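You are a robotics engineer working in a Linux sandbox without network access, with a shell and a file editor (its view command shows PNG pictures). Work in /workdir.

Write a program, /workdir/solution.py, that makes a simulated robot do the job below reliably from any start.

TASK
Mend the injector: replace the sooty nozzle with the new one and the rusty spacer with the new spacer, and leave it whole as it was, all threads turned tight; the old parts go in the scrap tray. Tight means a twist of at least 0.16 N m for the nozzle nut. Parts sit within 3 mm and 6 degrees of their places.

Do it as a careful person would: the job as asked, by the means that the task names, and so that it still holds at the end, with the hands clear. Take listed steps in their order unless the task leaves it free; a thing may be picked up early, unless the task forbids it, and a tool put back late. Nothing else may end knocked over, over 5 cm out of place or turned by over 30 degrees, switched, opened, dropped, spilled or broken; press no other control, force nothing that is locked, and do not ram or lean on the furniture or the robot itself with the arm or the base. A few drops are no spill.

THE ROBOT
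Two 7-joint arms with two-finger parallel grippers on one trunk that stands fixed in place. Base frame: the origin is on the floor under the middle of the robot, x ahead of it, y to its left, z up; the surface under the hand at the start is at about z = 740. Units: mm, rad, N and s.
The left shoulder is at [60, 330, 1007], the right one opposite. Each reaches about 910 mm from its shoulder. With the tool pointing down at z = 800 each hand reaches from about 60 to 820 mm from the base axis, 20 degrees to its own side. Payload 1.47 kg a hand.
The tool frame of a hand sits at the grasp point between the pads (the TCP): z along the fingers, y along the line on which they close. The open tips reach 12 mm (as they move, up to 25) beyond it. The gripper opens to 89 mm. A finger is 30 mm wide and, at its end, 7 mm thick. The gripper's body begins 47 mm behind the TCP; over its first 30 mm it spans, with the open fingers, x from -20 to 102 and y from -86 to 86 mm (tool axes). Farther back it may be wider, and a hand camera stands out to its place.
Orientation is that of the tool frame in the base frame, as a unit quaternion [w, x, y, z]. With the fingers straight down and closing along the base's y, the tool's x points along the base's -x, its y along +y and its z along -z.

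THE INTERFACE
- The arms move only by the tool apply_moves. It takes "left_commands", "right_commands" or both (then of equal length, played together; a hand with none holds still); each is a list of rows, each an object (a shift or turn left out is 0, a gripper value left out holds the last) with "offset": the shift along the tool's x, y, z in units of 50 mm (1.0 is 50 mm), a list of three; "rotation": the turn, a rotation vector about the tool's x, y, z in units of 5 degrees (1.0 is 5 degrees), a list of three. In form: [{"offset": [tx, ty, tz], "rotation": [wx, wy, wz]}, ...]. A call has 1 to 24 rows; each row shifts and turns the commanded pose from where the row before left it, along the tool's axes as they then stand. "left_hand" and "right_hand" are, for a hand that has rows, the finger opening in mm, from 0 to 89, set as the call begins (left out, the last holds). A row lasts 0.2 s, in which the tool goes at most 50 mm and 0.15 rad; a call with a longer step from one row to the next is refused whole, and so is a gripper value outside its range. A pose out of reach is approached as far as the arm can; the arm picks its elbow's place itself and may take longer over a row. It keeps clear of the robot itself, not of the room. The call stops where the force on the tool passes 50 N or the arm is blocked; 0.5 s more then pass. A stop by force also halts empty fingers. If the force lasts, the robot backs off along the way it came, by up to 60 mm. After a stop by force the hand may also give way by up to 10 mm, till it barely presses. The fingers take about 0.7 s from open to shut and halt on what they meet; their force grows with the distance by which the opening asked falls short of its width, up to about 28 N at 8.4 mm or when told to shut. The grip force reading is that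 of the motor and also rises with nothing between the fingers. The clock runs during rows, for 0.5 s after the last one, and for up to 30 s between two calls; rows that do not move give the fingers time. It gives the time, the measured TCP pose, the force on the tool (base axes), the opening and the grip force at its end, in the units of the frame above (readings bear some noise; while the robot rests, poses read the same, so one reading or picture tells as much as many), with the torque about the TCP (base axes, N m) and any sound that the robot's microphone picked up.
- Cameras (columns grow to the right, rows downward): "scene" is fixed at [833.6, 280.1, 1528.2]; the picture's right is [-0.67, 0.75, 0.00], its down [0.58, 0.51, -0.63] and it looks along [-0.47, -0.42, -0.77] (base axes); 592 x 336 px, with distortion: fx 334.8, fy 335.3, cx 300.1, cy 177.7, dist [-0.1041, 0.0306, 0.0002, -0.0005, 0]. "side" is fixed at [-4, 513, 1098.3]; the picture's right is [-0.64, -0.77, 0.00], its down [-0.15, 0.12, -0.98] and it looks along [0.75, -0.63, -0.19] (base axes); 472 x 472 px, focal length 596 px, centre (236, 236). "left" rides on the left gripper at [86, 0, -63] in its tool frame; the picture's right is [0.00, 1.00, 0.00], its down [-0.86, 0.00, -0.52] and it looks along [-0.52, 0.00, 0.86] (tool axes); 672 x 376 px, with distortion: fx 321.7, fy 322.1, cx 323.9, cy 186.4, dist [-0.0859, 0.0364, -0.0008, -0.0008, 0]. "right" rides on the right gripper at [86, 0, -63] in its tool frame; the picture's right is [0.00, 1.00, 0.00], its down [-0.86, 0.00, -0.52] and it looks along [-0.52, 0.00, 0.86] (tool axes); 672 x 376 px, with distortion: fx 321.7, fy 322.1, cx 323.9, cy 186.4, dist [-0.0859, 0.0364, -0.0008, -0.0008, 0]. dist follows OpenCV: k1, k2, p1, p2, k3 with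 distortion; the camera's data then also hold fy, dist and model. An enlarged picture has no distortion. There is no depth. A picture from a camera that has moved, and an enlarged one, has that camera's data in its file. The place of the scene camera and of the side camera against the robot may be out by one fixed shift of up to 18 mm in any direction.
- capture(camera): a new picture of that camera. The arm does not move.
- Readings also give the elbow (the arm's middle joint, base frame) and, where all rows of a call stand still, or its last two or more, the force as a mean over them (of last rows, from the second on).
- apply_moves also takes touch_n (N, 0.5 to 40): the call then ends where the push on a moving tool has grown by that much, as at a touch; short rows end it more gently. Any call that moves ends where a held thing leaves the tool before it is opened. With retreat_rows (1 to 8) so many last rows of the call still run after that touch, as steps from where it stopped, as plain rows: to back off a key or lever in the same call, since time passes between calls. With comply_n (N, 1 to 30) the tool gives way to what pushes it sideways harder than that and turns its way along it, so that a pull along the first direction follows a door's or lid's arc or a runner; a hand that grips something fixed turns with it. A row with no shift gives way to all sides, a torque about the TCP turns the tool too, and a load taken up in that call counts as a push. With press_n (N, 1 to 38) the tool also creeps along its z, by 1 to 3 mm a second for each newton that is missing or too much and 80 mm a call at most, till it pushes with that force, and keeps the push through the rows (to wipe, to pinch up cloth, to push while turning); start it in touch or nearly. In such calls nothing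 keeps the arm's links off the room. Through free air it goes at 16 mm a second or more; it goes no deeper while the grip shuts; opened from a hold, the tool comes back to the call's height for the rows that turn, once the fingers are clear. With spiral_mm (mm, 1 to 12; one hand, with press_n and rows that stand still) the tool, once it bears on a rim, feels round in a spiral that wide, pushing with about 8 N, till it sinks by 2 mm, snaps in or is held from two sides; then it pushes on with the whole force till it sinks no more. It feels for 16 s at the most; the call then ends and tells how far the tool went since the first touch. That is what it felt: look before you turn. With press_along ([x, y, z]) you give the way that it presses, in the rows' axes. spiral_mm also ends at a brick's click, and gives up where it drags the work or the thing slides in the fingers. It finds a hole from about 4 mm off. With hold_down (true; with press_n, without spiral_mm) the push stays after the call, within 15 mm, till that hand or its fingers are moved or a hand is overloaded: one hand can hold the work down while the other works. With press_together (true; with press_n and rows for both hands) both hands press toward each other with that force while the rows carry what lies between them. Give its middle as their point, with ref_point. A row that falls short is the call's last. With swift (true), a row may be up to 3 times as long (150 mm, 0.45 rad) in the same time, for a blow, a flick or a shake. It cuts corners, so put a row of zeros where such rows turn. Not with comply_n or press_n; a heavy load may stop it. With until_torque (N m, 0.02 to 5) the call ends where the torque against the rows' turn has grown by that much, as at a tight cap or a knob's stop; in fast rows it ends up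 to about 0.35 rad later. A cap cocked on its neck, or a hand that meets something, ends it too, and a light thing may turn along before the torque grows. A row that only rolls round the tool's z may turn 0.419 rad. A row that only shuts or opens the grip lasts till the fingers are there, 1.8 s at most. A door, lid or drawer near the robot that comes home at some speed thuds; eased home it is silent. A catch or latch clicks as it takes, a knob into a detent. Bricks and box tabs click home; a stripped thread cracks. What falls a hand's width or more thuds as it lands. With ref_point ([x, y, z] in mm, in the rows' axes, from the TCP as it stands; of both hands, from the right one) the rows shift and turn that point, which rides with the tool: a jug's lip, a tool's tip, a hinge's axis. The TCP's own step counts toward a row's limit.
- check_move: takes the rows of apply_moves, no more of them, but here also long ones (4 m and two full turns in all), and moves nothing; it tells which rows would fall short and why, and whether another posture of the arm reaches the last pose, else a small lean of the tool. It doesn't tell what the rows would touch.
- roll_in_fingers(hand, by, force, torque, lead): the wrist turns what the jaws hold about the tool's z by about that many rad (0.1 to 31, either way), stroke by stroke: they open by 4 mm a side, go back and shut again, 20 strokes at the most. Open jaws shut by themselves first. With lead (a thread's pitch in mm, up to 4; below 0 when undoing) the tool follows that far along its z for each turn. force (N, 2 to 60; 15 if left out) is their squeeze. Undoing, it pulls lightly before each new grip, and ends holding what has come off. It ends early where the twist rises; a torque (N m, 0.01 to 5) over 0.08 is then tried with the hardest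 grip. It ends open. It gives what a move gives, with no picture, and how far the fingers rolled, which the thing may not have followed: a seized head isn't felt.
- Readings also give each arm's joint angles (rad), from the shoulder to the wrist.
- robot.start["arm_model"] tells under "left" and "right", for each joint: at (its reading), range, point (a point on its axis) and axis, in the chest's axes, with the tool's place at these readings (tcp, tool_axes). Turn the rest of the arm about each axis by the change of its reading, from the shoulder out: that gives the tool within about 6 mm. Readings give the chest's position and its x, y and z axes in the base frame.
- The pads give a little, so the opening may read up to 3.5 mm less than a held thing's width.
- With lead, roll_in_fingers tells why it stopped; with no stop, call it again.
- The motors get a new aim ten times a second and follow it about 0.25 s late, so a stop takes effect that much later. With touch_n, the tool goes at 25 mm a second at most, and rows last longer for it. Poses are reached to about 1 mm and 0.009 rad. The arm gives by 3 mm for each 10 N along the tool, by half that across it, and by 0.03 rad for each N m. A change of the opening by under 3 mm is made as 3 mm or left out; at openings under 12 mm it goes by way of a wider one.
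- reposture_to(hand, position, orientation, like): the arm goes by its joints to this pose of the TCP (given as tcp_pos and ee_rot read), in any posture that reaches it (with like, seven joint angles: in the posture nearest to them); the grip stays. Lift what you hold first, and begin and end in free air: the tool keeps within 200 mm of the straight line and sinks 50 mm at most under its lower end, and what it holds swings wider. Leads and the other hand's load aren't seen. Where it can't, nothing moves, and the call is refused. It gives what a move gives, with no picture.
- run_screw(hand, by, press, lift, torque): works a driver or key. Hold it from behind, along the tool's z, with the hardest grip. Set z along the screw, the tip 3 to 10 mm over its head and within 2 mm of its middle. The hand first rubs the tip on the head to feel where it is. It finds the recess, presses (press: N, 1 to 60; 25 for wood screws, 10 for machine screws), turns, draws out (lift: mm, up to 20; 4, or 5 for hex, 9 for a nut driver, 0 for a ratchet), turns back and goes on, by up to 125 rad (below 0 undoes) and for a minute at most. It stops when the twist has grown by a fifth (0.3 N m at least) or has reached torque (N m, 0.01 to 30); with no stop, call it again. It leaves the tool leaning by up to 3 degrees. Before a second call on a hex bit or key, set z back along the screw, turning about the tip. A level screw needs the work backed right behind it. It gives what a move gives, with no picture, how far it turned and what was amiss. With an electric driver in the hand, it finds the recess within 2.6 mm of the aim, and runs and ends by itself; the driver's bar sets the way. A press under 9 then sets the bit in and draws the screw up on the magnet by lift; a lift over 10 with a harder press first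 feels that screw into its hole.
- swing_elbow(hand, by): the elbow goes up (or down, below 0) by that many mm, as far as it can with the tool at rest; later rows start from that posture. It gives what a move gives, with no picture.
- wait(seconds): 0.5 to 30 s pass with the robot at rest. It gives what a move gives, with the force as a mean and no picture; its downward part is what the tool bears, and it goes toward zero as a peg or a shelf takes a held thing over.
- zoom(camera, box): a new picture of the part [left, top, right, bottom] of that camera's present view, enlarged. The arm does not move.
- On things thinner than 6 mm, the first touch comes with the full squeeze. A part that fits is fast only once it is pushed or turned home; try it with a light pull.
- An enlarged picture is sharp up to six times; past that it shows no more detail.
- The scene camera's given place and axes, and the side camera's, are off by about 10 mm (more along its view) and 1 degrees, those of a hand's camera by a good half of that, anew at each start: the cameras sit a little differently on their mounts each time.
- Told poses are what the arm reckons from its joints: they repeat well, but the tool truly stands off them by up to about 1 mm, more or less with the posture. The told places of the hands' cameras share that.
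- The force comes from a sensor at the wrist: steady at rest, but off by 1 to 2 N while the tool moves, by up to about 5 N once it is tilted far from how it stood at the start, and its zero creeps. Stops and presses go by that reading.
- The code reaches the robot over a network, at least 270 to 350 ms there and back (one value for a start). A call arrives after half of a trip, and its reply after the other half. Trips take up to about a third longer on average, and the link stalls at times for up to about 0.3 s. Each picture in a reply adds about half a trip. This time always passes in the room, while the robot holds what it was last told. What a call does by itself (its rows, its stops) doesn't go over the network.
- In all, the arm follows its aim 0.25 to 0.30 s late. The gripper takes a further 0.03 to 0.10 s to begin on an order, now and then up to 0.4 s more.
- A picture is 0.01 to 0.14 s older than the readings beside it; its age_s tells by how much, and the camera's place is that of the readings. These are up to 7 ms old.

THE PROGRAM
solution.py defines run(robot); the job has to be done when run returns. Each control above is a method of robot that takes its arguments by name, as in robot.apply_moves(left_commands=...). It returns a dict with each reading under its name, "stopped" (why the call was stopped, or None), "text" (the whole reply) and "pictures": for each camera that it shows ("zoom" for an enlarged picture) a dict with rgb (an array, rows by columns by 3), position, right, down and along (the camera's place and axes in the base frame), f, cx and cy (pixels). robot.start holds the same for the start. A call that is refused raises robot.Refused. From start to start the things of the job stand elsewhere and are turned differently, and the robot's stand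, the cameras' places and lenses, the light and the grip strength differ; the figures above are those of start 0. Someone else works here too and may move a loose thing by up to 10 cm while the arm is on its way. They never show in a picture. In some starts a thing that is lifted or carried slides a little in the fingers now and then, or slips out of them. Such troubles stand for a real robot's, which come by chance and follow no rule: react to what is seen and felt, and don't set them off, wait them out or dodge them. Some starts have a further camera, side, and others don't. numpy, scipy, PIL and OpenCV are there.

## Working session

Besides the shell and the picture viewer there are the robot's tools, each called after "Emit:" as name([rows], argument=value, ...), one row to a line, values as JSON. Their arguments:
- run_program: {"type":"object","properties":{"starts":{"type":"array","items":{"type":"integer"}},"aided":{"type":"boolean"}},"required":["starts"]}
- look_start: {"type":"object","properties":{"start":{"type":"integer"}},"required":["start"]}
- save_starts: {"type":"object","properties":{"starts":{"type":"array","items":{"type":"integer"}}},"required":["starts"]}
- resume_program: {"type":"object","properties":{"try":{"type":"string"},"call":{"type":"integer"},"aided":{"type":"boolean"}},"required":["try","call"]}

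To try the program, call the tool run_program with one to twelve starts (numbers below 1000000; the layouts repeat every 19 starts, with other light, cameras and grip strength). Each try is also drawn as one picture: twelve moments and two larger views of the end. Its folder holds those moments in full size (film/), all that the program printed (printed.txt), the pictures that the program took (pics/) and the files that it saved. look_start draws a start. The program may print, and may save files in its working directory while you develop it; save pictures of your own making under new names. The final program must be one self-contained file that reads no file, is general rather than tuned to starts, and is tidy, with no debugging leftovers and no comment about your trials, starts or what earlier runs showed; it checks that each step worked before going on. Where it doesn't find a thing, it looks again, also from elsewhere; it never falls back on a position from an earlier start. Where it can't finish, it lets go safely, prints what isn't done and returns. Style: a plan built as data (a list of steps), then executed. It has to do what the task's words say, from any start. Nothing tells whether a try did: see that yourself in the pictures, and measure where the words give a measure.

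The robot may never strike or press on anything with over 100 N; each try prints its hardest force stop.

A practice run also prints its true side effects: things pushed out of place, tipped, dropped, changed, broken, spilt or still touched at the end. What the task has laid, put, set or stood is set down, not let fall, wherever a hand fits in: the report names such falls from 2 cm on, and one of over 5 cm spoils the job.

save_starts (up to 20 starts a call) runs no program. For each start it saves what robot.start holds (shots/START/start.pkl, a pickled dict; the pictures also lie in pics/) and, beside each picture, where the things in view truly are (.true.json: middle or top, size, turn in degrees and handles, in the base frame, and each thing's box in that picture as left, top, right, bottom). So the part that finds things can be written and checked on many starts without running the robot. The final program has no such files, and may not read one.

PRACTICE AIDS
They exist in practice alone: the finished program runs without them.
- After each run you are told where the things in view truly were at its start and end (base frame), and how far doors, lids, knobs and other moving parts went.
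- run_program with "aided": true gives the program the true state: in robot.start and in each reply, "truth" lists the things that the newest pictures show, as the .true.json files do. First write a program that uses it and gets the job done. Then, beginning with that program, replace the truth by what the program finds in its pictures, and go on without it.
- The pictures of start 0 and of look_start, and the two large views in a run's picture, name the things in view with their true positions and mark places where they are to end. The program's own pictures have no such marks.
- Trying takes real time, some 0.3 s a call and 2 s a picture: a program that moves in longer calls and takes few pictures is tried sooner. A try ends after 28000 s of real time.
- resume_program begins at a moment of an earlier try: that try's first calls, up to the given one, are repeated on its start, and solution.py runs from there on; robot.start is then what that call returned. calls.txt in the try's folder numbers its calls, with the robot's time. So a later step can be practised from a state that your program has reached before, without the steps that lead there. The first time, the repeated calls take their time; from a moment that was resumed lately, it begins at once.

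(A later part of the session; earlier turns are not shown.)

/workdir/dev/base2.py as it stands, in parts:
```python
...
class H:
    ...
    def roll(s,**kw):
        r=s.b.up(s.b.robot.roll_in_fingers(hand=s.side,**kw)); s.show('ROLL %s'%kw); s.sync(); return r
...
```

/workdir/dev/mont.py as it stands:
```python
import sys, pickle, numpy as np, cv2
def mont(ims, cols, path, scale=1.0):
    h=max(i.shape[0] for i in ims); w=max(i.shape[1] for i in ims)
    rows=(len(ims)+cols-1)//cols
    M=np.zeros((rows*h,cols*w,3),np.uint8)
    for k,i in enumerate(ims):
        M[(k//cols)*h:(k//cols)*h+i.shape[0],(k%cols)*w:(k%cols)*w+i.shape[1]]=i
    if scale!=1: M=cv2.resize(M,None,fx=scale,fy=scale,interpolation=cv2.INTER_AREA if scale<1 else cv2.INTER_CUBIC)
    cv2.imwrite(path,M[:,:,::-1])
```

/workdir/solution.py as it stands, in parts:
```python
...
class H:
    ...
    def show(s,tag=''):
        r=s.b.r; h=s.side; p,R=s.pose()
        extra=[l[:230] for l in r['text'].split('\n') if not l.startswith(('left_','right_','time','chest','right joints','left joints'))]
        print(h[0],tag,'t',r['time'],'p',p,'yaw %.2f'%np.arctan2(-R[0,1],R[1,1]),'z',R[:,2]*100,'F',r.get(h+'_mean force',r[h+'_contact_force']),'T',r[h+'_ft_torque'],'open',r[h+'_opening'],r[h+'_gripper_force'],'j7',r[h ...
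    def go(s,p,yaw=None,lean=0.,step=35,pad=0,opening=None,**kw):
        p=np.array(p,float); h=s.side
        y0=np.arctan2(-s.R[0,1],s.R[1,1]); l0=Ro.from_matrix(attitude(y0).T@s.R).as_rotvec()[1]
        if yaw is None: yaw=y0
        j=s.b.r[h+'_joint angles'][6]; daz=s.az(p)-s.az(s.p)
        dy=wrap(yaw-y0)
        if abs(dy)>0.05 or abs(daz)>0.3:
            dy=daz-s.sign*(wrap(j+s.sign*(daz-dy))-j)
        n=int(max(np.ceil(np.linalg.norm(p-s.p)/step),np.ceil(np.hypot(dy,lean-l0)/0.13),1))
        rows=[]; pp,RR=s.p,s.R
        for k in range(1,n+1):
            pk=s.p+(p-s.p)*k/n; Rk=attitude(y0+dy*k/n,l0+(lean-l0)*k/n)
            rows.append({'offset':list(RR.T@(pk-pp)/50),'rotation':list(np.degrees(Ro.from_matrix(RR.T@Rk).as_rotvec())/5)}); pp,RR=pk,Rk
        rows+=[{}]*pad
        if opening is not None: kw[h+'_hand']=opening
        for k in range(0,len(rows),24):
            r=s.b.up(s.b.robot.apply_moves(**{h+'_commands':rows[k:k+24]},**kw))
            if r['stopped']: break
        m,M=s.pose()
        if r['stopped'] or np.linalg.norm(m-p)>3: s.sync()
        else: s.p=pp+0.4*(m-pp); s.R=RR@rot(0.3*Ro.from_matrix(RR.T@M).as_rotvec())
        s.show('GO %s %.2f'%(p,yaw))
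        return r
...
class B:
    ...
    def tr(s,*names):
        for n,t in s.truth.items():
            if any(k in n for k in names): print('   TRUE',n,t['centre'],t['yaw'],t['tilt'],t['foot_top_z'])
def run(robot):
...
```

View /workdir/view/a.png

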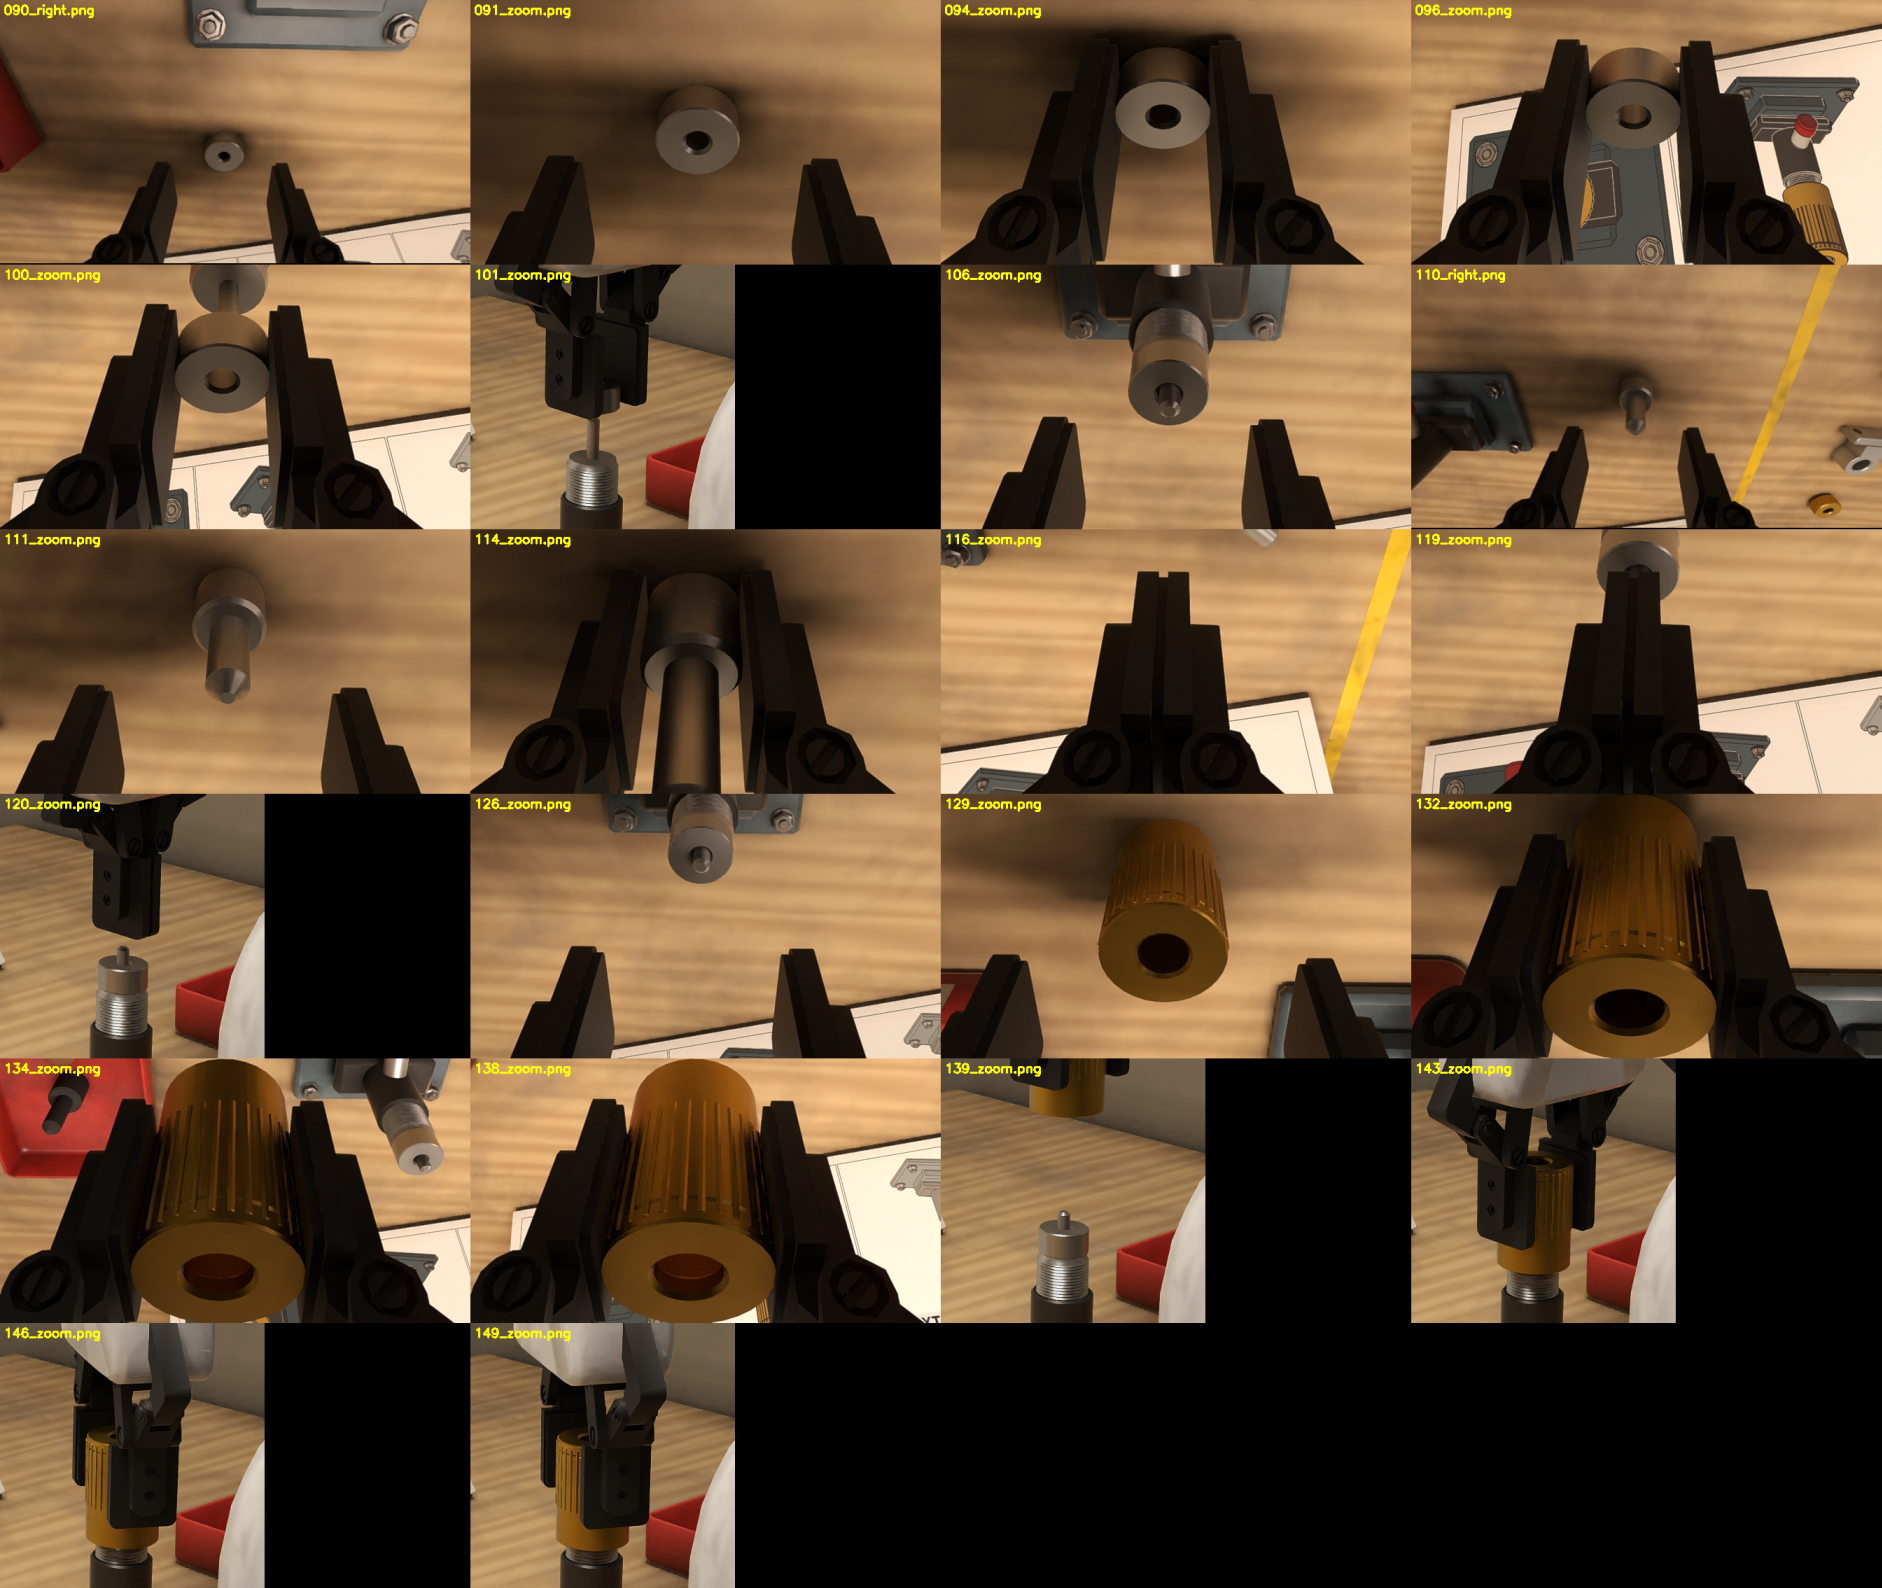

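```bash
cd /workdir; cat > dev/kin.py <<'EOF'
import numpy as np, pickle
from scipy.spatial.transform import Rotation as Ro
np.set_printoptions(precision=2,suppress=True,linewidth=200)
def rot(v): return Ro.from_rotvec(v).as_matrix()
def chain(m,q,chest):
    R=np.eye(3); t=np.array(chest,float); pts=[];ax=[]
    for p,a,d in zip(np.array(m['point']),np.array(m['axis']),np.array(q)-m['at']):
        pts.append(R@p+t); ax.append(R@a); J=rot(a/np.linalg.norm(a)*d); t=t+R@(p-J@p); R=R@J
    return np.array(pts),np.array(ax),R@m['tcp']+t,R@np.array(m['tool_axes']).T
if __name__=='__main__':
    for k in range(19):
        s=pickle.load(open(f'shots/{k}/start.pkl','rb'))
        print(k,s['left_tcp_pos'],s['left_joint angles'],s['right_tcp_pos'],s['right_joint angles'],s['right_elbow'],s['chest position'])
    s=pickle.load(open('shots/15/start.pkl','rb'))
    L=pickle.load(open('runs/007_start15/log.pkl','rb'))
    for e in L:
        h=e['cam']; r=e['r']; q=r[h+'_joint angles']
        pts,ax,p,R=chain(s['arm_model'][h],q,r['chest position'])
        pic=e['pic']; Rm=Ro.from_quat(np.roll(r[h+'_ee_rot'],-1)).as_matrix()
        print(h[0],e['tag'][:8],np.array(q),p-r[h+'_tcp_pos'],pts[3]-r[h+'_elbow'],np.array(r[h+'_elbow']),Rm.T@np.array(pic['along']),round(pic['cx']),round(pic['cy']))
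EOF
python dev/kin.py
```

```text
0 [370.8, 125.8, 1169.3] [0.904, -0.311, -0.25, 1.761, -0.077, 1.682, -2.482] [342.2, -190.6, 1147.5] [0.36, -0.51, 0.066, 1.995, 0.031, 1.653, -2.721] [-32.0, -361.0, 1288.0] [-0.1, 0.1, 1006.8]
1 [357.8, 158.5, 1163.2] [1.047, -0.436, -0.37, 1.861, -0.155, 1.691, -2.452] [418.0, -199.1, 1084.0] [0.639, -0.34, -0.237, 2.037, -0.079, 1.436, -2.716] [27.9, -369.1, 1299.9] [0.1, 0.3, 1007.0]
2 [365.7, 140.0, 1123.4] [0.981, -0.407, -0.323, 1.965, -0.126, 1.564, -2.457] [362.2, -148.7, 1102.9] [0.634, -0.419, -0.072, 2.058, -0.03, 1.501, -2.571] [5.1, -375.0, 1296.0] [-0.2, -0.0, 1007.1]
3 [357.6, 159.9, 1097.8] [0.922, -0.478, -0.3, 2.096, -0.138, 1.506, -2.478] [353.2, -169.6, 1138.2] [0.517, -0.454, -0.01, 1.984, -0.005, 1.609, -2.632] [-9.8, -370.9, 1292.9] [0.0, -0.2, 1007.1]
4 [366.4, 137.7, 1140.3] [1.166, -0.415, -0.449, 1.901, -0.178, 1.618, -2.4] [354.8, -165.8, 1169.3] [0.627, -0.41, -0.084, 1.855, -0.035, 1.698, -2.597] [6.9, -373.9, 1296.9] [-0.0, -0.3, 1006.9]
5 [367.1, 136.3, 1132.6] [0.895, -0.379, -0.255, 1.925, -0.094, 1.583, -2.484] [354.3, -166.7, 1155.4] [0.588, -0.431, -0.058, 1.915, -0.024, 1.655, -2.609] [-1.2, -374.0, 1294.9] [-0.2, -0.1, 1007.1]
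6 [383.6, 77.0, 1095.4] [0.723, -0.225, -0.052, 1.911, -0.01, 1.456, -2.468] [348.9, -176.9, 1160.5] [1.216, -0.541, -0.476, 1.908, -0.243, 1.719, -2.381] [44.0, -442.0, 1281.9] [-0.0, -0.1, 1007.1]
7 [381.2, 89.1, 1115.1] [0.763, -0.248, -0.101, 1.874, -0.026, 1.515, -2.475] [316.9, -230.4, 1178.0] [0.333, -0.593, 0.023, 1.96, 0.012, 1.775, -2.789] [-54.1, -368.0, 1279.1] [0.1, -0.1, 1007.1]
8 [364.6, 141.7, 1113.5] [1.086, -0.435, -0.401, 2.002, -0.166, 1.545, -2.419] [348.7, -177.6, 1145.7] [0.503, -0.469, -0.012, 1.972, -0.005, 1.639, -2.651] [-15.1, -371.9, 1292.1] [0.0, 0.1, 1007.0]
9 [387.3, 59.5, 1182.1] [0.435, -0.112, 0.232, 1.538, 0.026, 1.712, -2.471] [390.2, -247.1, 1118.5] [0.358, -0.447, -0.084, 2.033, -0.035, 1.557, -2.859] [-13.0, -362.0, 1293.9] [-0.1, 0.0, 1006.9]
10 [424.0, 183.8, 1082.6] [0.656, -0.298, -0.23, 2.005, -0.066, 1.429, -2.698] [349.0, -177.5, 1113.7] [0.454, -0.497, 0.023, 2.087, 0.01, 1.552, -2.669] [-25.0, -369.9, 1290.0] [0.0, -0.0, 1006.9]
11 [367.9, 133.9, 1099.4] [1.087, -0.417, -0.403, 2.032, -0.161, 1.499, -2.416] [364.5, -142.8, 1102.6] [0.642, -0.401, -0.07, 2.044, -0.03, 1.497, -2.562] [9.0, -373.0, 1297.0] [-0.1, -0.1, 1007.1]
12 [371.6, 123.3, 1088.2] [0.705, -0.353, -0.096, 2.044, -0.033, 1.449, -2.524] [345.3, -184.7, 1159.7] [0.471, -0.476, 0.0, 1.936, 0.0, 1.682, -2.672] [-18.0, -370.0, 1290.9] [0.0, 0.0, 1006.9]
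13 [416.0, 203.3, 1079.3] [1.026, -0.412, -0.546, 2.056, -0.211, 1.445, -2.597] [360.6, -152.4, 1103.1] [0.599, -0.429, -0.049, 2.066, -0.021, 1.504, -2.587] [-0.0, -373.9, 1294.9] [0.0, 0.0, 1007.1]
14 [384.5, 77.4, 1127.1] [0.62, -0.208, 0.037, 1.803, 0.007, 1.546, -2.485] [371.2, -276.8, 1113.9] [-1.042, -0.852, 0.7, 2.072, 0.517, 1.759, 2.71] [-8.8, -145.2, 1230.0] [0.2, 0.0, 1007.2]
15 [386.2, 64.8, 1098.0] [0.642, -0.192, 0.035, 1.871, 0.007, 1.463, -2.464] [460.0, -437.2, 1106.9] [-1.145, -0.304, 0.735, 1.861, 0.202, 1.51, 2.695] [71.0, -270.1, 1297.9] [0.1, 0.1, 1006.9]
16 [379.8, 92.6, 1112.6] [0.862, -0.265, -0.185, 1.895, -0.051, 1.506, -2.459] [318.6, -227.6, 1181.0] [0.789, -0.607, -0.239, 1.939, -0.138, 1.796, -2.581] [-19.1, -428.2, 1277.1] [0.1, 0.2, 1007.1]
17 [367.9, 134.3, 1116.8] [1.091, -0.407, -0.4, 1.972, -0.155, 1.548, -2.417] [369.8, -129.6, 1127.5] [0.852, -0.358, -0.216, 1.929, -0.075, 1.564, -2.492] [33.1, -378.1, 1299.0] [0.2, 0.0, 1007.0]
18 [359.5, 155.9, 1169.0] [1.344, -0.483, -0.557, 1.826, -0.251, 1.731, -2.342] [362.1, -147.9, 1082.4] [0.614, -0.429, -0.058, 2.126, -0.023, 1.442, -2.576] [1.0, -375.2, 1295.1] [-0.0, -0.1, 1006.9]
l survey [ 0.48 -0.2  -0.14  1.79 -0.02  1.56 -2.48] [ 0.15  0.69 -0.83] [-0.01 -0.63  0.33] [  56.   341.1 1304. ] [-0.52  0.    0.86] 323 186
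r survey [-0.04 -0.22  0.31  1.79  0.07  1.56 -2.57] [ 0.06  0.03 -0.66] [-0.27  0.02 -0.06] [  47.1 -313.1 1303.9] [-0.52 -0.    0.86] 323 186
l survey [ 0.57 -0.72 -0.02  2.18 -0.02  1.68 -2.48] [-0.04  0.17  0.19] [-0.36 -0.31 -0.71] [ -67.9  413.1 1263.1] [-0.52 -0.    0.86] 323 186
r survey [ 0.04 -0.77  0.27  2.18  0.19  1.71 -2.77] [0.28 0.35 0.13] [-0.14  0.63  0.25] [-107.  -323.  1252.9] [-0.52 -0.    0.86] 323 186
r calib [-0.03 -0.41  0.49  2.15  0.19  1.36 -2.58] [0.19 0.1  0.06] [-0.12 -0.01 -0.16] [ -14.  -302.9 1294.1] [-0.52  0.    0.86] 331 408
r calib [ 0.   -0.35  0.52  2.4   0.2   1.06 -2.57] [ 0.48 -0.2   0.41] [ 0.31  0.12 -0.37] [   1.1 -304.1 1298. ] [-0.52  0.    0.86] 336 207
r calib [-0.29 -0.44  0.78  2.4   0.35  1.09 -1.09] [-0.06  0.04 -0.18] [-0.07 -0.01  0.11] [ -16.2 -268.  1287.8] [-0.52  0.    0.86] 336 208
r calib [-0.62 -0.65  1.03  2.37  0.59  1.21  0.31] [ 0.25 -0.66 -0.6 ] [-0.2   0.61  0.06] [ -40.9 -203.  1256.1] [-0.52  0.    0.86] 334 208
r calib [-0.88 -0.99  1.13  2.33  0.86  1.45  1.68] [ 0.28 -0.53 -0.3 ] [ 0.29  0.06 -0.03] [ -52.  -120.9 1187. ] [-0.52  0.    0.85] 334 206
r calib [-0.9  -0.93  0.96  2.11  0.72  1.66  1.72] [ 0.05 -0.09  0.03] [-0.21  0.31 -0.47] [ -40.9 -134.  1207.1] [-0.52  0.    0.86] 333 408
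r calib [-0.42 -0.86  0.54  2.38  0.41  1.55  0.33] [0.18 0.24 0.21] [ 0.26  0.42 -0.48] [-106. -227. 1232.] [-0.52 -0.    0.86] 743 479
r calib [ 0.03 -0.73  0.27  2.4   0.18  1.46 -1.  ] [ 0.02  0.68 -0.  ] [ 0.62 -0.04  0.35] [ -98.1 -320.  1259. ] [-0.52 -0.    0.86] 159 888
r calib [ 0.6  -0.62  0.09  2.35  0.05  1.41 -2.46] [ 0.31 -0.18 -0.32] [-0.06  0.55  0.49] [ -47.  -398.1 1275.8] [-0.52 -0.    0.86] 325 108
r hover ne [ 0.56  0.25  0.09  1.75 -0.02  1.15 -2.39] [ 0.1  -0.03  0.52] [-0.09  0.09  0.38] [ 161.1 -261.1 1278. ] [-0.52  0.    0.85] 323 186
r hover ne [ 0.56  0.25  0.09  1.75 -0.02  1.15 -2.39] [ 0.1  -0.03  0.52] [-0.09  0.09  0.38] [ 161.1 -261.1 1278. ] [-0.52  0.    0.85] 333 459
r hover ne [ 0.64  0.24 -0.    1.76  0.01  1.14 -1.21] [-0.19 -0.37 -0.95] [ 0.36  0.86 -0.41] [ 157.1 -258.1 1279.1] [-0.52  0.    0.86] 323 186
r hover ne [ 0.64  0.24 -0.    1.76  0.01  1.14 -1.21] [-0.19 -0.37 -0.95] [ 0.36  0.86 -0.41] [ 157.1 -258.1 1279.1] [-0.52  0.    0.86] 333 460
l calib [ 0.75  0.28  0.28  1.45 -0.08  1.41 -2.35] [ 0.07 -0.46 -0.35] [-0.03  0.05  0.01] [ 146.   231.  1274.1] [-0.52  0.    0.85] 325 413
l calib [ 0.73  0.32  0.28  1.7  -0.1   1.14 -2.34] [ 0.66  0.23 -0.46] [-0.18  0.07  0.06] [ 155.   226.2 1269.2] [-0.52  0.    0.86] 340 204
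l calib [ 0.87  0.31  0.12  1.7  -0.04  1.13 -0.77] [ 0.89  0.2  -0.76] [0.11 0.22 0.04] [ 145.1  220.1 1270.1] [-0.52 -0.    0.86] 340 208
l calib [ 1.01  0.3  -0.04  1.71  0.01  1.13  0.8 ] [ 0.53  0.34 -0.35] [ 0.56 -0.07 -0.17] [ 135.   214.9 1270.9] [-0.52 -0.    0.86] 333 206
l calib [ 1.2   0.31 -0.27  1.71  0.09  1.13  2.34] [-0.36 -0.5  -0.28] [ 0.03 -0.26 -0.21] [ 123.   206.  1270.1] [-0.52 -0.    0.86] 334 204
l calib [ 1.18  0.29 -0.26  1.46  0.07  1.41  2.35] [ 0.52  0.15 -0.12] [ 0.38 -0.59 -0.16] [ 121.9  214.1 1273.8] [-0.52  0.    0.86] 336 408
l calib [ 1.13 -0.1  -0.15  1.92 -0.01  1.32  0.81] [-0.46  0.31 -0.49] [ 0.36 -0.37 -0.4 ] [  75.9  315.  1304.1] [-0.52 -0.    0.86] -167 823
l calib [ 1.15 -0.1  -0.17  1.92 -0.02  1.33 -0.79] [-0.68 -0.48 -0.11] [ 0.16 -0.2  -0.3 ] [  77.   313.9 1303.9] [-0.52  0.    0.86] 856 866
l calib [ 1.16  0.11 -0.05  1.67  0.01  1.36 -2.4 ] [ 0.01 -0.19  0.33] [ 0.32 -0.04  0.09] [  95.9  253.1 1292. ] [-0.52 -0.    0.85] 207 128
l hover ne [ 1.02 -0.17 -0.3   2.24 -0.05  1.07 -2.36] [-0.12  0.05 -0.66] [0.04 0.09 0.13] [  73.3  338.  1304. ] [-0.52  0.    0.86] 323 186
l hover ne [ 1.02 -0.17 -0.3   2.24 -0.05  1.07 -2.36] [-0.12  0.05 -0.66] [0.04 0.09 0.13] [  73.3  338.  1304. ] [-0.52  0.    0.86] 333 512
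l hover ne [ 0.9  -0.16 -0.19  2.23 -0.04  1.07 -1.17] [ 0.08  0.42 -0.41] [ 0.49 -0.25  0.34] [  70.1  332.9 1304. ] [-0.52 -0.    0.86] 323 186
l hover ne [ 0.9  -0.16 -0.19  2.23 -0.04  1.07 -1.17] [ 0.08  0.42 -0.41] [ 0.49 -0.25  0.34] [  70.1  332.9 1304. ] [-0.52 -0.    0.86] 340 519
```

```bash
cd /workdir; cat > dev/base3.py <<'EOF'
import numpy as np, cv2, pickle, time
from scipy.spatial.transform import Rotation as Ro
np.set_printoptions(precision=2,suppress=True,linewidth=200)
def rot(v): return Ro.from_rotvec(v).as_matrix()
def rv(R): return Ro.from_matrix(R).as_rotvec()
def attitude(yaw,lean=0.): return rot([0,0,yaw])@np.diag([-1.,1,-1])@rot([0,lean,0])
def wrap(a): return (a+np.pi)%(2*np.pi)-np.pi
class H:
    def __init__(s,b,side):
        s.b=b; s.side=side; s.m={k:np.array(v) for k,v in b.robot.start['arm_model'][side].items()}
        s.chest=np.array(b.robot.start['chest position']); s.sh=s.chest+s.m['point'][0]; s.sign=-1 if side=='left' else 1
    def pose(s):
        r=s.b.r; q=r[s.side+'_ee_rot']
        return np.array(r[s.side+'_tcp_pos'],float),Ro.from_quat(list(q[1:])+[q[0]]).as_matrix()
    def q(s): return np.array(s.b.r[s.side+'_joint angles'])
    def chain(s,q):
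        R=np.eye(3); t=s.chest; pts=[];ax=[]; m=s.m
        for p,a,J in zip(m['point'],m['axis'],rot(m['axis']*(q-m['at'])[:,None])):
            pts.append(R@p+t); ax.append(R@a); t=t+R@(p-J@p); R=R@J
        return np.array(pts),np.array(ax),R@m['tcp']+t,R@m['tool_axes'].T
    def az(s,p): return np.arctan2(p[1]-s.sh[1],p[0]-s.sh[0])
    def yaw_at(s,p,j7): return s.az(p)-np.pi-s.sign*j7
    def ik(s,p,R,tuck=40):
        az=s.az(p); yaw=np.arctan2(-R[0,1],R[1,1]); side=np.array([-np.sin(az),np.cos(az),0])
        q=np.array([s.sign*az,0,0,1.9,0,1.2,s.sign*wrap(az-np.pi-yaw)])
        for it in range(40):
            pts,ax,t,T=s.chain(q)
            e=np.r_[p-t,300*rv(R@T.T),s.sign*tuck-side@(pts[3]-s.sh)]
            if np.abs(e).max()<0.05: return q
            J=np.vstack([np.cross(ax,t-pts).T,300*ax.T,np.cross(ax,pts[3]-pts)@side*(np.arange(7)<3)])
            d=np.linalg.solve(J.T@J+25*np.eye(7),J.T@e); q=q+d*min(1,0.4/np.abs(d).max())
        print('ik fail',e); return q
    def show(s,tag=''):
        r=s.b.r; h=s.side; p,R=s.pose()
        extra=[l[:230] for l in r['text'].split('\n') if not l.startswith(('left_','right_','time','chest','right joints','left joints'))]
        print(h[0],tag,'t',r['time'],'p',p,'yaw %.3f'%np.arctan2(-R[0,1],R[1,1]),'z',R[:2,2]*100,'q',s.q(),'elb',r[h+'_elbow'],extra)
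    def go(s,p,yaw=None,lean=0.,step=35,pad=0,opening=None,**kw):
        p=np.array(p,float); h=s.side; p0,R0=s.pose()
        R1=attitude(np.arctan2(-R0[0,1],R0[1,1])+s.az(p)-s.az(p0) if yaw is None else yaw,lean)
        w=rv(R0.T@R1); n=int(max(np.ceil(np.linalg.norm(p-p0)/step),np.ceil(np.linalg.norm(w)/0.13),1))
        rows=[{'offset':list((R0@rot(w*k/n)).T@(p-p0)/n/50),'rotation':list(np.degrees(w/n)/5)} for k in range(n)]+[{}]*pad
        if opening is not None: kw[h+'_hand']=opening
        for k in range(0,len(rows),24):
            r=s.b.up(s.b.robot.apply_moves(**{h+'_commands':rows[k:k+24]},**kw))
            if r['stopped']: break
        s.show('GO %s'%(p))
        return r
    def turn(s,j7,p=None,tuck=40,lean=0.):
        if p is None: p=s.pose()[0]
        p=np.array(p,float); R=attitude(s.yaw_at(p,j7),lean); q=s.ik(p,R,tuck)
        try: s.b.up(s.b.robot.reposture_to(hand=s.side,position=list(p),orientation=list(np.roll(Ro.from_matrix(R).as_quat(),1)),like=list(q)))
        except s.b.robot.Refused as e: print('REFUSED',e)
        s.show('TURN %s %.3f %s'%(p,wrap(s.yaw_at(p,j7)),q))
    def grip(s,w,n=1,**kw):
        r=s.b.up(s.b.robot.apply_moves(**{s.side+'_commands':[{}]*n,s.side+'_hand':w},**kw)); s.show('GRIP %s'%w); return r
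    def roll(s,**kw):
        r=s.b.up(s.b.robot.roll_in_fingers(hand=s.side,**kw)); s.show('ROLL %s'%kw); return r
    def zoom(s,box,tag=''):
        r=s.b.up(s.b.robot.zoom(camera=s.side,box=[float(x) for x in box])); pic=r['pictures']['zoom']
        s.b.log.append(dict(tag=tag,cam=s.side,pic=pic,truth=dict(s.b.truth),r={k:v for k,v in s.b.r.items() if k not in('pictures','truth')})); return pic
    def wide(s,tag=''): return s.zoom([0,0,672,376],tag)
    def look(s,P,half,tag=''):
        p,R=s.pose(); q=R.T@(np.array(P)-p)-[86,0,-63]
        d=q@[-0.517,0,0.856]; u=324+322*q[1]/d; v=186+322*(q@[-0.856,0,-0.517])/d; w=322*half/d
        return s.zoom([max(u-w,0),max(v-w,0),min(u+w,672),min(v+w,376)],tag)
class B:
    def __init__(s,robot):
        s.robot=robot; s.r=robot.start; s.truth={}; s.up(robot.start); s.log=[]; s.L=H(s,'left'); s.R=H(s,'right')
    def up(s,r):
        if 'left_tcp_pos' in r: s.r=r
        for t in r.get('truth',[]):
            if 'centre' in t: s.truth[t['name']]=t
        return r
    def save(s): pickle.dump(s.log,open('log.pkl','wb'))
    def at(s,n): return np.array(s.truth[n]['centre'])
    def tr(s,*names):
        for n,t in s.truth.items():
            if any(k in n for k in names): print('   TRUE',n,t['centre'],t['yaw'],t['tilt'],t['foot_top_z'])
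EOF
cat dev/base3.py > solution.py; cat >> solution.py <<'EOF'
def run(robot):
    b=B(robot); R=b.R; L=b.L
    L.go([330,330,1130])
    R.turn(np.sign(R.q()[6])*2.4)
    R.go([400,-250,1130]); R.wide('survey')
    R.turn(0); R.wide('survey')
    n=b.at('nozzle nut')
    R.go([n[0],n[1],960],pad=1)
    for j in (2.3,0.8,-0.8,-2.3):
        R.turn(j,p=[n[0],n[1],960])
    R.turn(0)
    R.go([n[0]+30,n[1]-220,960]); R.go([n[0]+30,n[1]-220,800]);R.go([n[0]+30,n[1]-220,960])
    R.go([n[0]-100,n[1]+200,960]); R.go([n[0],n[1],960]);R.go([n[0]+30,n[1]-220,960])
    R.turn(0,p=[n[0],n[1],960])
    b.save()
EOF
python - <<'EOF'
import json,glob
for k in range(19):
    T={}
    for f in glob.glob(f'/workdir/shots/{k}/pics/*.true.json'):
        for t in json.load(open(f))['things']:
            if 'centre' in t: T[t['name']]=t
    print(k,{n:(t['centre'][:2],t['yaw']) if 'tray' in n else t['centre'][:2] for n,t in T.items() if n in('nozzle nut','new spacer','new nozzle','scrap tray')})
EOF
```

```text
0 {'new spacer': [579.0, -68.0], 'new nozzle': [449.0, 122.0], 'nozzle nut': [475.0, -30.0], 'scrap tray': ([505.0, -250.0], -90.0)}
1 {'new spacer': [464.0, -81.0], 'new nozzle': [523.0, 173.0], 'nozzle nut': [575.0, -30.0], 'scrap tray': ([605.0, -250.0], -90.0)}
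2 {'new spacer': [533.0, 142.0], 'new nozzle': [296.0, 152.0], 'nozzle nut': [425.0, -30.0], 'scrap tray': ([455.0, -250.0], -90.0)}
3 {'new spacer': [468.0, 62.0], 'new nozzle': [461.0, 220.0], 'nozzle nut': [375.0, -30.0], 'scrap tray': ([405.0, -250.0], -90.0)}
4 {'new spacer': [376.0, 83.0], 'new nozzle': [439.0, -96.0], 'nozzle nut': [375.0, -30.0], 'scrap tray': ([514.0, 57.0], -82.0)}
5 {'new spacer': [278.0, 187.0], 'new nozzle': [435.0, -102.0], 'nozzle nut': [375.0, -30.0], 'scrap tray': ([405.0, -250.0], -90.0)}
6 {'new spacer': [585.0, 135.0], 'new nozzle': [513.0, 51.0], 'nozzle nut': [475.0, -130.0]}
7 {'new spacer': [664.0, -119.0], 'new nozzle': [512.0, -139.0], 'nozzle nut': [575.0, -30.0]}
8 {'new spacer': [480.0, -9.0], 'new nozzle': [506.0, 87.0], 'nozzle nut': [575.0, -30.0]}
9 {'new spacer': [534.0, 27.0], 'new nozzle': [286.0, -85.0], 'nozzle nut': [375.0, -30.0], 'scrap tray': ([405.0, -250.0], -90.0)}
10 {'new spacer': [407.0, 95.0], 'new nozzle': [457.0, 171.0], 'nozzle nut': [375.0, -30.0], 'scrap tray': ([405.0, -250.0], -90.0)}
11 {'new spacer': [487.0, -6.0], 'new nozzle': [369.0, 189.0], 'nozzle nut': [375.0, -30.0], 'scrap tray': ([405.0, -250.0], -90.0)}
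12 {'new spacer': [279.0, 42.0], 'new nozzle': [394.0, 99.0], 'nozzle nut': [375.0, -30.0], 'scrap tray': ([405.0, -250.0], -90.0)}
13 {'new spacer': [516.0, 32.0], 'new nozzle': [272.0, 252.0], 'nozzle nut': [375.0, -30.0], 'scrap tray': ([405.0, -250.0], -90.0)}
14 {'new spacer': [522.0, -63.0], 'new nozzle': [344.0, -147.0], 'nozzle nut': [375.0, -30.0], 'scrap tray': ([405.0, -250.0], -90.0)}
15 {'new spacer': [380.0, 60.0], 'new nozzle': [493.0, -6.0], 'nozzle nut': [375.0, -130.0], 'scrap tray': ([405.0, -350.0], -90.0)}
16 {'new spacer': [414.0, 50.0], 'new nozzle': [536.0, -16.0], 'nozzle nut': [425.0, -80.0]}
17 {'new spacer': [377.0, 210.0], 'new nozzle': [298.0, 80.0], 'nozzle nut': [375.0, -30.0], 'scrap tray': ([405.0, -250.0], -90.0)}
18 {'new spacer': [482.0, 267.0], 'new nozzle': [373.0, -83.0], 'nozzle nut': [475.0, -30.0], 'scrap tray': ([505.0, -250.0], -90.0)}
```

Emit:
run_program(starts=[11,14], aided=true)

```text
start 11: the program ran to its end; ended at 44 s after 19 calls; force stops 0; side effects: none; picture: runs/008_start11/film.png
truly, at the start (base frame, mm): new spacer middle [487.0, -6.0, 746.0], turned -171.0 degrees; new nozzle middle [369.0, 189.0, 767.0], turned 143.0 degrees; nozzle nut middle [375.0, -30.0, 849.0], turned -90.0 degrees; sooty nozzle middle [375.0, -30.0, 874.0], turned -90.0 degrees; scrap tray top [405.0, -250.0, 744.0], turned -90.0 degrees; scrap tray middle [405.0, -250.0, 755.0], turned -90.0 degrees; shaft pedestal middle [411.0, 331.0, 749.0], turned -96.0 degrees; exhaust rocker middle [301.0, 325.0, 747.0], turned -6.0 degrees; shaft nut middle [500.0, 340.0, 747.0], turned 90.0 degrees; exhaust rocker middle [299.0, 396.0, 747.0], turned 2.0 degrees
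truly, at the end (base frame, mm): new spacer middle [487.0, -6.0, 746.0], turned -171.0 degrees; new nozzle middle [369.0, 189.0, 767.0], turned 143.0 degrees; nozzle nut middle [375.0, -30.0, 849.0], turned -90.0 degrees; sooty nozzle middle [375.0, -30.0, 874.0], turned -90.0 degrees; scrap tray top [405.0, -250.0, 744.0], turned -90.0 degrees; scrap tray middle [405.0, -250.0, 755.0], turned -90.0 degrees; exhaust rocker middle [301.0, 325.0, 747.0], turned -6.0 degrees; shaft pedestal middle [411.0, 331.0, 749.0], turned -96.0 degrees; exhaust rocker middle [299.0, 396.0, 747.0], turned 2.0 degrees; exhaust rocker middle [414.0, 416.0, 747.0], turned 7.0 degrees; leaflet middle [751.0, 61.0, 873.0], turned -91.0 degrees; spacer spring middle [280.0, 465.0, 750.0], turned -90.0 degrees; shaft nut middle [500.0, 340.0, 747.0], turned 90.0 degrees; end collar middle [280.0, 540.0, 744.0], turned -90.0 degrees
  1.97  0.11  1.59 -0.12] t 9.4 p [ 400.2 -251.4 1130. ] yaw -2.913 z [ 0.05 -0.4 ] q [-0.14 -0.43  0.27  1.97  0.11  1.59 -0.12] elb [-14.0, -306.0, 1294.0] []
r GO [375. -30. 960.] t 12.8 p [374.9 -28.5 960.7] yaw -2.379 z [0.41 0.59] q [ 0.11 -0.13  0.63  2.18  0.09  1.07 -0.07] elb [60.0, -299.0, 1302.9] []
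r TURN [375. -30. 960.] 1.603 [-0.2  -0.18  0.92  2.18  0.16  1.08  2.17] t 16.4 p [375.  -30.  960.1] yaw 1.596 z [-0.    0.28] q [-0.13 -0.16  0.85  2.18  0.14  1.07  2.19] elb [51.1, -288.9, 1302.1] []
r TURN [375. -30. 960.] 3.103 [-0.2  -0.18  0.92  2.18  0.16  1.08  0.67] t 19.2 p [375.2 -30.2 960.2] yaw 3.102 z [-0.4  -0.19] q [-0.18 -0.17  0.9   2.17  0.15  1.08  0.68] elb [51.3, -286.9, 1300.9] []
r TURN [375. -30. 960.] -1.581 [-0.2  -0.18  0.92  2.18  0.16  1.08 -0.93] t 22.0 p [374.9 -29.9 959.9] yaw -1.579 z [-0.   -0.28] q [-0.16 -0.17  0.88  2.17  0.14  1.08 -0.92] elb [51.0, -287.7, 1300.9] []
r TURN [375. -30. 960.] -0.081 [-0.2  -0.18  0.92  2.18  0.16  1.08 -2.43] t 24.7 p [375.3 -29.9 959.8] yaw -0.078 z [0.01 0.2 ] q [-0.14 -0.16  0.87  2.18  0.14  1.07 -2.42] elb [51.1, -288.1, 1301.8] []
r TURN [375.3 -29.9 959.8] -2.381 [-0.2  -0.18  0.92  2.18  0.16  1.08 -0.13] t 28.5 p [375.1 -29.6 960.2] yaw -2.382 z [ 0.15 -0.37] q [-0.21 -0.17  0.93  2.17  0.15  1.08 -0.12] elb [49.1, -284.9, 1300.9] []
r GO [ 405. -250.  960.] t 30.7 p [ 405.2 -250.9  959. ] yaw -2.911 z [0.18 0.22] q [-0.35 -0.45  0.52  2.44  0.24  1.11 -0.22] elb [-10.9, -275.8, 1291.0] []
r GO [ 405. -250.  800.] t 32.6 p [ 405.2 -249.3  799.5] yaw -2.909 z [-0.37 -0.25] q [-0.4  -0.06  0.64  2.66  0.07  0.54 -0.05] elb [94.9, -311.0, 1301.9] []
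r GO [ 405. -250.  960.] t 34.5 p [ 403.7 -250.4  959.8] yaw -2.911 z [0.13 0.62] q [-0.35 -0.45  0.52  2.44  0.25  1.11 -0.22] elb [-13.0, -276.2, 1290.0] []
r GO [275. 170. 960.] t 38.0 p [277.  170.6 959.7] yaw -1.975 z [-0.06 -0.28] q [ 0.29  0.45  1.04  1.72 -0.41  1.22  0.28] elb [192.0, -242.9, 1259.0] []
r GO [375. -30. 960.] t 40.2 p [374.  -30.  959.5] yaw -2.377 z [-0.45  0.04] q [-0.27 -0.19  0.98  2.18  0.19  1.08 -0.15] elb [44.8, -280.9, 1300.1] []
r GO [ 405. -250.  960.] t 42.5 p [ 405.  -251.   960.6] yaw -2.911 z [ 0.44 -0.35] q [-0.46 -0.48  0.61  2.43  0.29  1.12 -0.26] elb [-13.0, -259.9, 1287.0] []
r TURN [375. -30. 960.] -2.381 [-0.2  -0.18  0.92  2.18  0.16  1.08 -0.13] t 43.9 p [374.3 -28.7 960.5] yaw -2.382 z [ 0.07 -0.19] q [-0.17 -0.17  0.89  2.17  0.15  1.08 -0.11] elb [50.0, -286.9, 1301.2] []

start 14: the program ran to its end; ended at 44 s after 19 calls; force stops 0; side effects: none; picture: runs/008_start14/film.png
truly, at the start (base frame, mm): new spacer middle [522.0, -63.0, 746.0], turned 0.0 degrees; new nozzle middle [344.0, -147.0, 767.0], turned -139.0 degrees; nozzle nut middle [375.0, -30.0, 849.0], turned -90.0 degrees; sooty nozzle middle [375.0, -30.0, 874.0], turned -90.0 degrees; scrap tray top [405.0, -250.0, 744.0], turned -90.0 degrees; scrap tray middle [405.0, -250.0, 755.0], turned -90.0 degrees
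truly, at the end (base frame, mm): new spacer middle [522.0, -63.0, 746.0], turned 0.0 degrees; new nozzle middle [344.0, -147.0, 767.0], turned -139.0 degrees; nozzle nut middle [375.0, -30.0, 849.0], turned -90.0 degrees; sooty nozzle middle [375.0, -30.0, 874.0], turned -90.0 degrees; scrap tray top [405.0, -250.0, 744.0], turned -90.0 degrees; scrap tray middle [405.0, -250.0, 755.0], turned -90.0 degrees; exhaust rocker middle [301.0, 325.0, 747.0], turned -6.0 degrees; shaft pedestal middle [411.0, 331.0, 749.0], turned -96.0 degrees; exhaust rocker middle [299.0, 396.0, 747.0], turned 2.0 degrees; exhaust rocker middle [414.0, 416.0, 747.0], turned 7.0 degrees; spacer spring middle [280.0, 465.0, 750.0], turned -90.0 degrees; shaft nut middle [500.0, 340.0, 747.0], turned 90.0 degrees; leaflet middle [783.0, -25.0, 873.0], turned -88.0 degrees
43  0.27  1.97  0.11  1.59 -0.12] t 9.9 p [ 400.8 -249.1 1130.7] yaw -2.907 z [ 0.05 -0.4 ] q [-0.1  -0.42  0.25  1.97  0.1   1.59 -0.11] elb [-13.1, -309.0, 1294.9] []
r GO [375. -30. 960.] t 13.1 p [375.4 -29.3 961.2] yaw -2.381 z [0.04 0.45] q [ 0.14 -0.13  0.6   2.18  0.09  1.07 -0.07] elb [60.9, -300.1, 1303.0] []
r TURN [375. -30. 960.] 1.603 [-0.2  -0.18  0.91  2.18  0.16  1.08  2.17] t 16.6 p [374.9 -30.1 959.9] yaw 1.602 z [ 0. -0.] q [-0.18 -0.17  0.9   2.18  0.15  1.08  2.18] elb [49.1, -286.1, 1301.0] []
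r TURN [375. -30. 960.] 3.103 [-0.2  -0.18  0.91  2.18  0.16  1.08  0.67] t 19.3 p [375.5 -29.8 960.1] yaw 3.106 z [-0.  -0.2] q [-0.21 -0.17  0.93  2.17  0.16  1.08  0.67] elb [48.9, -284.9, 1301.0] []
r TURN [375. -30. 960.] -1.580 [-0.2  -0.18  0.91  2.18  0.16  1.08 -0.93] t 22.2 p [375.  -29.9 959.7] yaw -1.578 z [0.14 0.14] q [-0.18 -0.17  0.9   2.18  0.15  1.07 -0.93] elb [49.0, -286.1, 1301.0] []
r TURN [375. -30. 960.] -0.080 [-0.2  -0.18  0.91  2.18  0.16  1.08 -2.43] t 24.9 p [375.4 -30.1 959.6] yaw -0.080 z [0.01 0.2 ] q [-0.12 -0.16  0.84  2.18  0.14  1.07 -2.41] elb [53.1, -290.0, 1302.1] []
r TURN [375.4 -30.1 959.6] -2.381 [-0.2  -0.18  0.92  2.18  0.16  1.08 -0.13] t 28.5 p [375.8 -30.6 959.9] yaw -2.382 z [ 0.07 -0.19] q [-0.18 -0.17  0.9   2.18  0.15  1.08 -0.12] elb [50.0, -286.2, 1301.0] []
r GO [ 405. -250.  960.] t 30.8 p [ 404.3 -250.   959. ] yaw -2.911 z [-0.07  0.6 ] q [-0.33 -0.44  0.5   2.44  0.24  1.11 -0.21] elb [-11.1, -278.9, 1292.0] []
r GO [ 405. -250.  800.] t 32.6 p [ 404.9 -249.6  800.8] yaw -2.917 z [-0.2  -0.02] q [-0.38 -0.07  0.61  2.66  0.07  0.54 -0.05] elb [92.9, -310.9, 1302.3] []
r GO [ 405. -250.  960.] t 34.5 p [ 404.6 -250.   959.2] yaw -2.917 z [0.2  0.02] q [-0.35 -0.45  0.52  2.44  0.24  1.11 -0.21] elb [-12.1, -276.0, 1291.0] []
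r GO [275. 170. 960.] t 38.1 p [274.2 169.6 959.3] yaw -1.977 z [-0.45 -0.77] q [ 0.28  0.46  1.06  1.72 -0.42  1.23  0.29] elb [194.1, -244.0, 1259.1] []
r GO [375. -30. 960.] t 40.4 p [374.2 -29.8 959.4] yaw -2.382 z [0.07 0.89] q [-0.3  -0.21  1.    2.18  0.21  1.08 -0.17] elb [41.0, -277.9, 1299.1] []
r GO [ 405. -250.  960.] t 42.7 p [ 405.5 -251.2  961.3] yaw -2.919 z [-0.38 -0.24] q [-0.45 -0.47  0.6   2.43  0.28  1.13 -0.24] elb [-11.0, -263.0, 1288.0] []
r TURN [375. -30. 960.] -2.380 [-0.2  -0.18  0.91  2.18  0.16  1.08 -0.13] t 44.0 p [374.1 -29.3 960. ] yaw -2.381 z [ 0.33 -0.3 ] q [-0.17 -0.17  0.89  2.18  0.15  1.08 -0.11] elb [50.1, -287.1, 1301.1] []
```

```bash
cd /workdir; python - <<'EOF'
import pickle,cv2,numpy as np,sys
sys.path.insert(0,'dev')
from mont import mont
L=pickle.load(open('runs/006_start0/log.pkl','rb'))
for i,e in enumerate(L): print(i,e['cam'],e['r']['right_tcp_pos'],round(e['pic']['f']),e['pic']['rgb'].shape)
print({k:v for k,v in L[1]['pic'].items() if k!='rgb'})
def g(i): return (255*(L[i]['pic']['rgb']/255.)**0.6).astype(np.uint8)
mont([g(3)[:,150:520],g(8)[:,150:520],g(9)[:,150:520],g(14)[:,150:520],g(16)[:,100:520],g(4)[:,150:520]],3,'view/a.png',1.6)
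EOF
ls runs/004_start0/pics runs/003_start0/pics runs/002_start0/pics | grep png | tr '\n' ' '
```

```text
0 right [579.0, -67.1, 799.7] 322 (376, 672, 3)
1 right [579.0, -67.1, 799.7] 703 (378, 672, 3)
2 right [578.5, -67.4, 766.6] 663 (378, 672, 3)
3 right [578.4, -67.8, 898.6] 663 (378, 672, 3)
4 right [475.0, -30.0, 885.9] 663 (378, 672, 3)
5 side [475.0, -30.0, 885.9] 2811 (472, 472, 3)
6 right [474.7, -30.4, 899.6] 703 (378, 672, 3)
7 right [448.1, 122.0, 830.3] 322 (376, 672, 3)
8 right [448.1, 122.0, 830.3] 703 (378, 672, 3)
9 right [448.1, 122.0, 768.4] 663 (378, 672, 3)
10 right [449.0, 122.2, 873.6] 663 (378, 672, 3)
11 right [475.0, -29.8, 887.4] 663 (378, 672, 3)
12 side [475.0, -29.8, 887.4] 2811 (472, 472, 3)
13 right [475.4, -30.1, 940.2] 703 (378, 672, 3)
14 right [378.9, -129.9, 829.7] 703 (378, 672, 3)
15 right [378.3, -129.8, 780.3] 663 (378, 672, 3)
16 right [378.7, -131.4, 959.3] 663 (378, 672, 3)
17 right [474.8, -30.6, 945.6] 663 (378, 672, 3)
18 side [474.8, -30.6, 945.6] 2811 (472, 472, 3)
19 side [474.1, -29.0, 869.7] 2811 (472, 472, 3)
20 side [475.0, -28.9, 864.1] 2811 (472, 472, 3)
21 side [475.2, -28.9, 863.8] 2811 (472, 472, 3)
{'position': array([492.5, -66.9, 862.6]), 'right': array([-0.0013,  1.    ,  0.0034]), 'down': array([ 8.571e-01, -6.000e-04,  5.151e-01]), 'along': array([ 0.5151,  0.0036, -0.8571]), 'f': 703.0, 'cx': 333.1, 'cy': 124.4, 'age_s': 0.079}
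000_left.png 000_right.png 000_scene.png 000_side.png 005_right.png 006_zoom.png 007_zoom.png 008_zoom.png 012_right.png 015_zoom.png 018_zoom.png 019_right.png 021_zoom.png 024_zoom.png 026_zoom.png 028_zoom.png 029_right.png 036_right.png 038_right.png 039_zoom.png 040_zoom.png 043_right.png 044_zoom.png 046_right.png 047_zoom.png 049_zoom.png 051_zoom.png 052_right.png 057_right.png 061_right.png 062_zoom.png 063_zoom.png 066_right.png 067_zoom.png 069_right.png 070_zoom.png 072_zoom.png 074_zoom.png 075_right.png 076_zoom.png 078_zoom.png 082_right.png 085_right.png 086_zoom.png 
```

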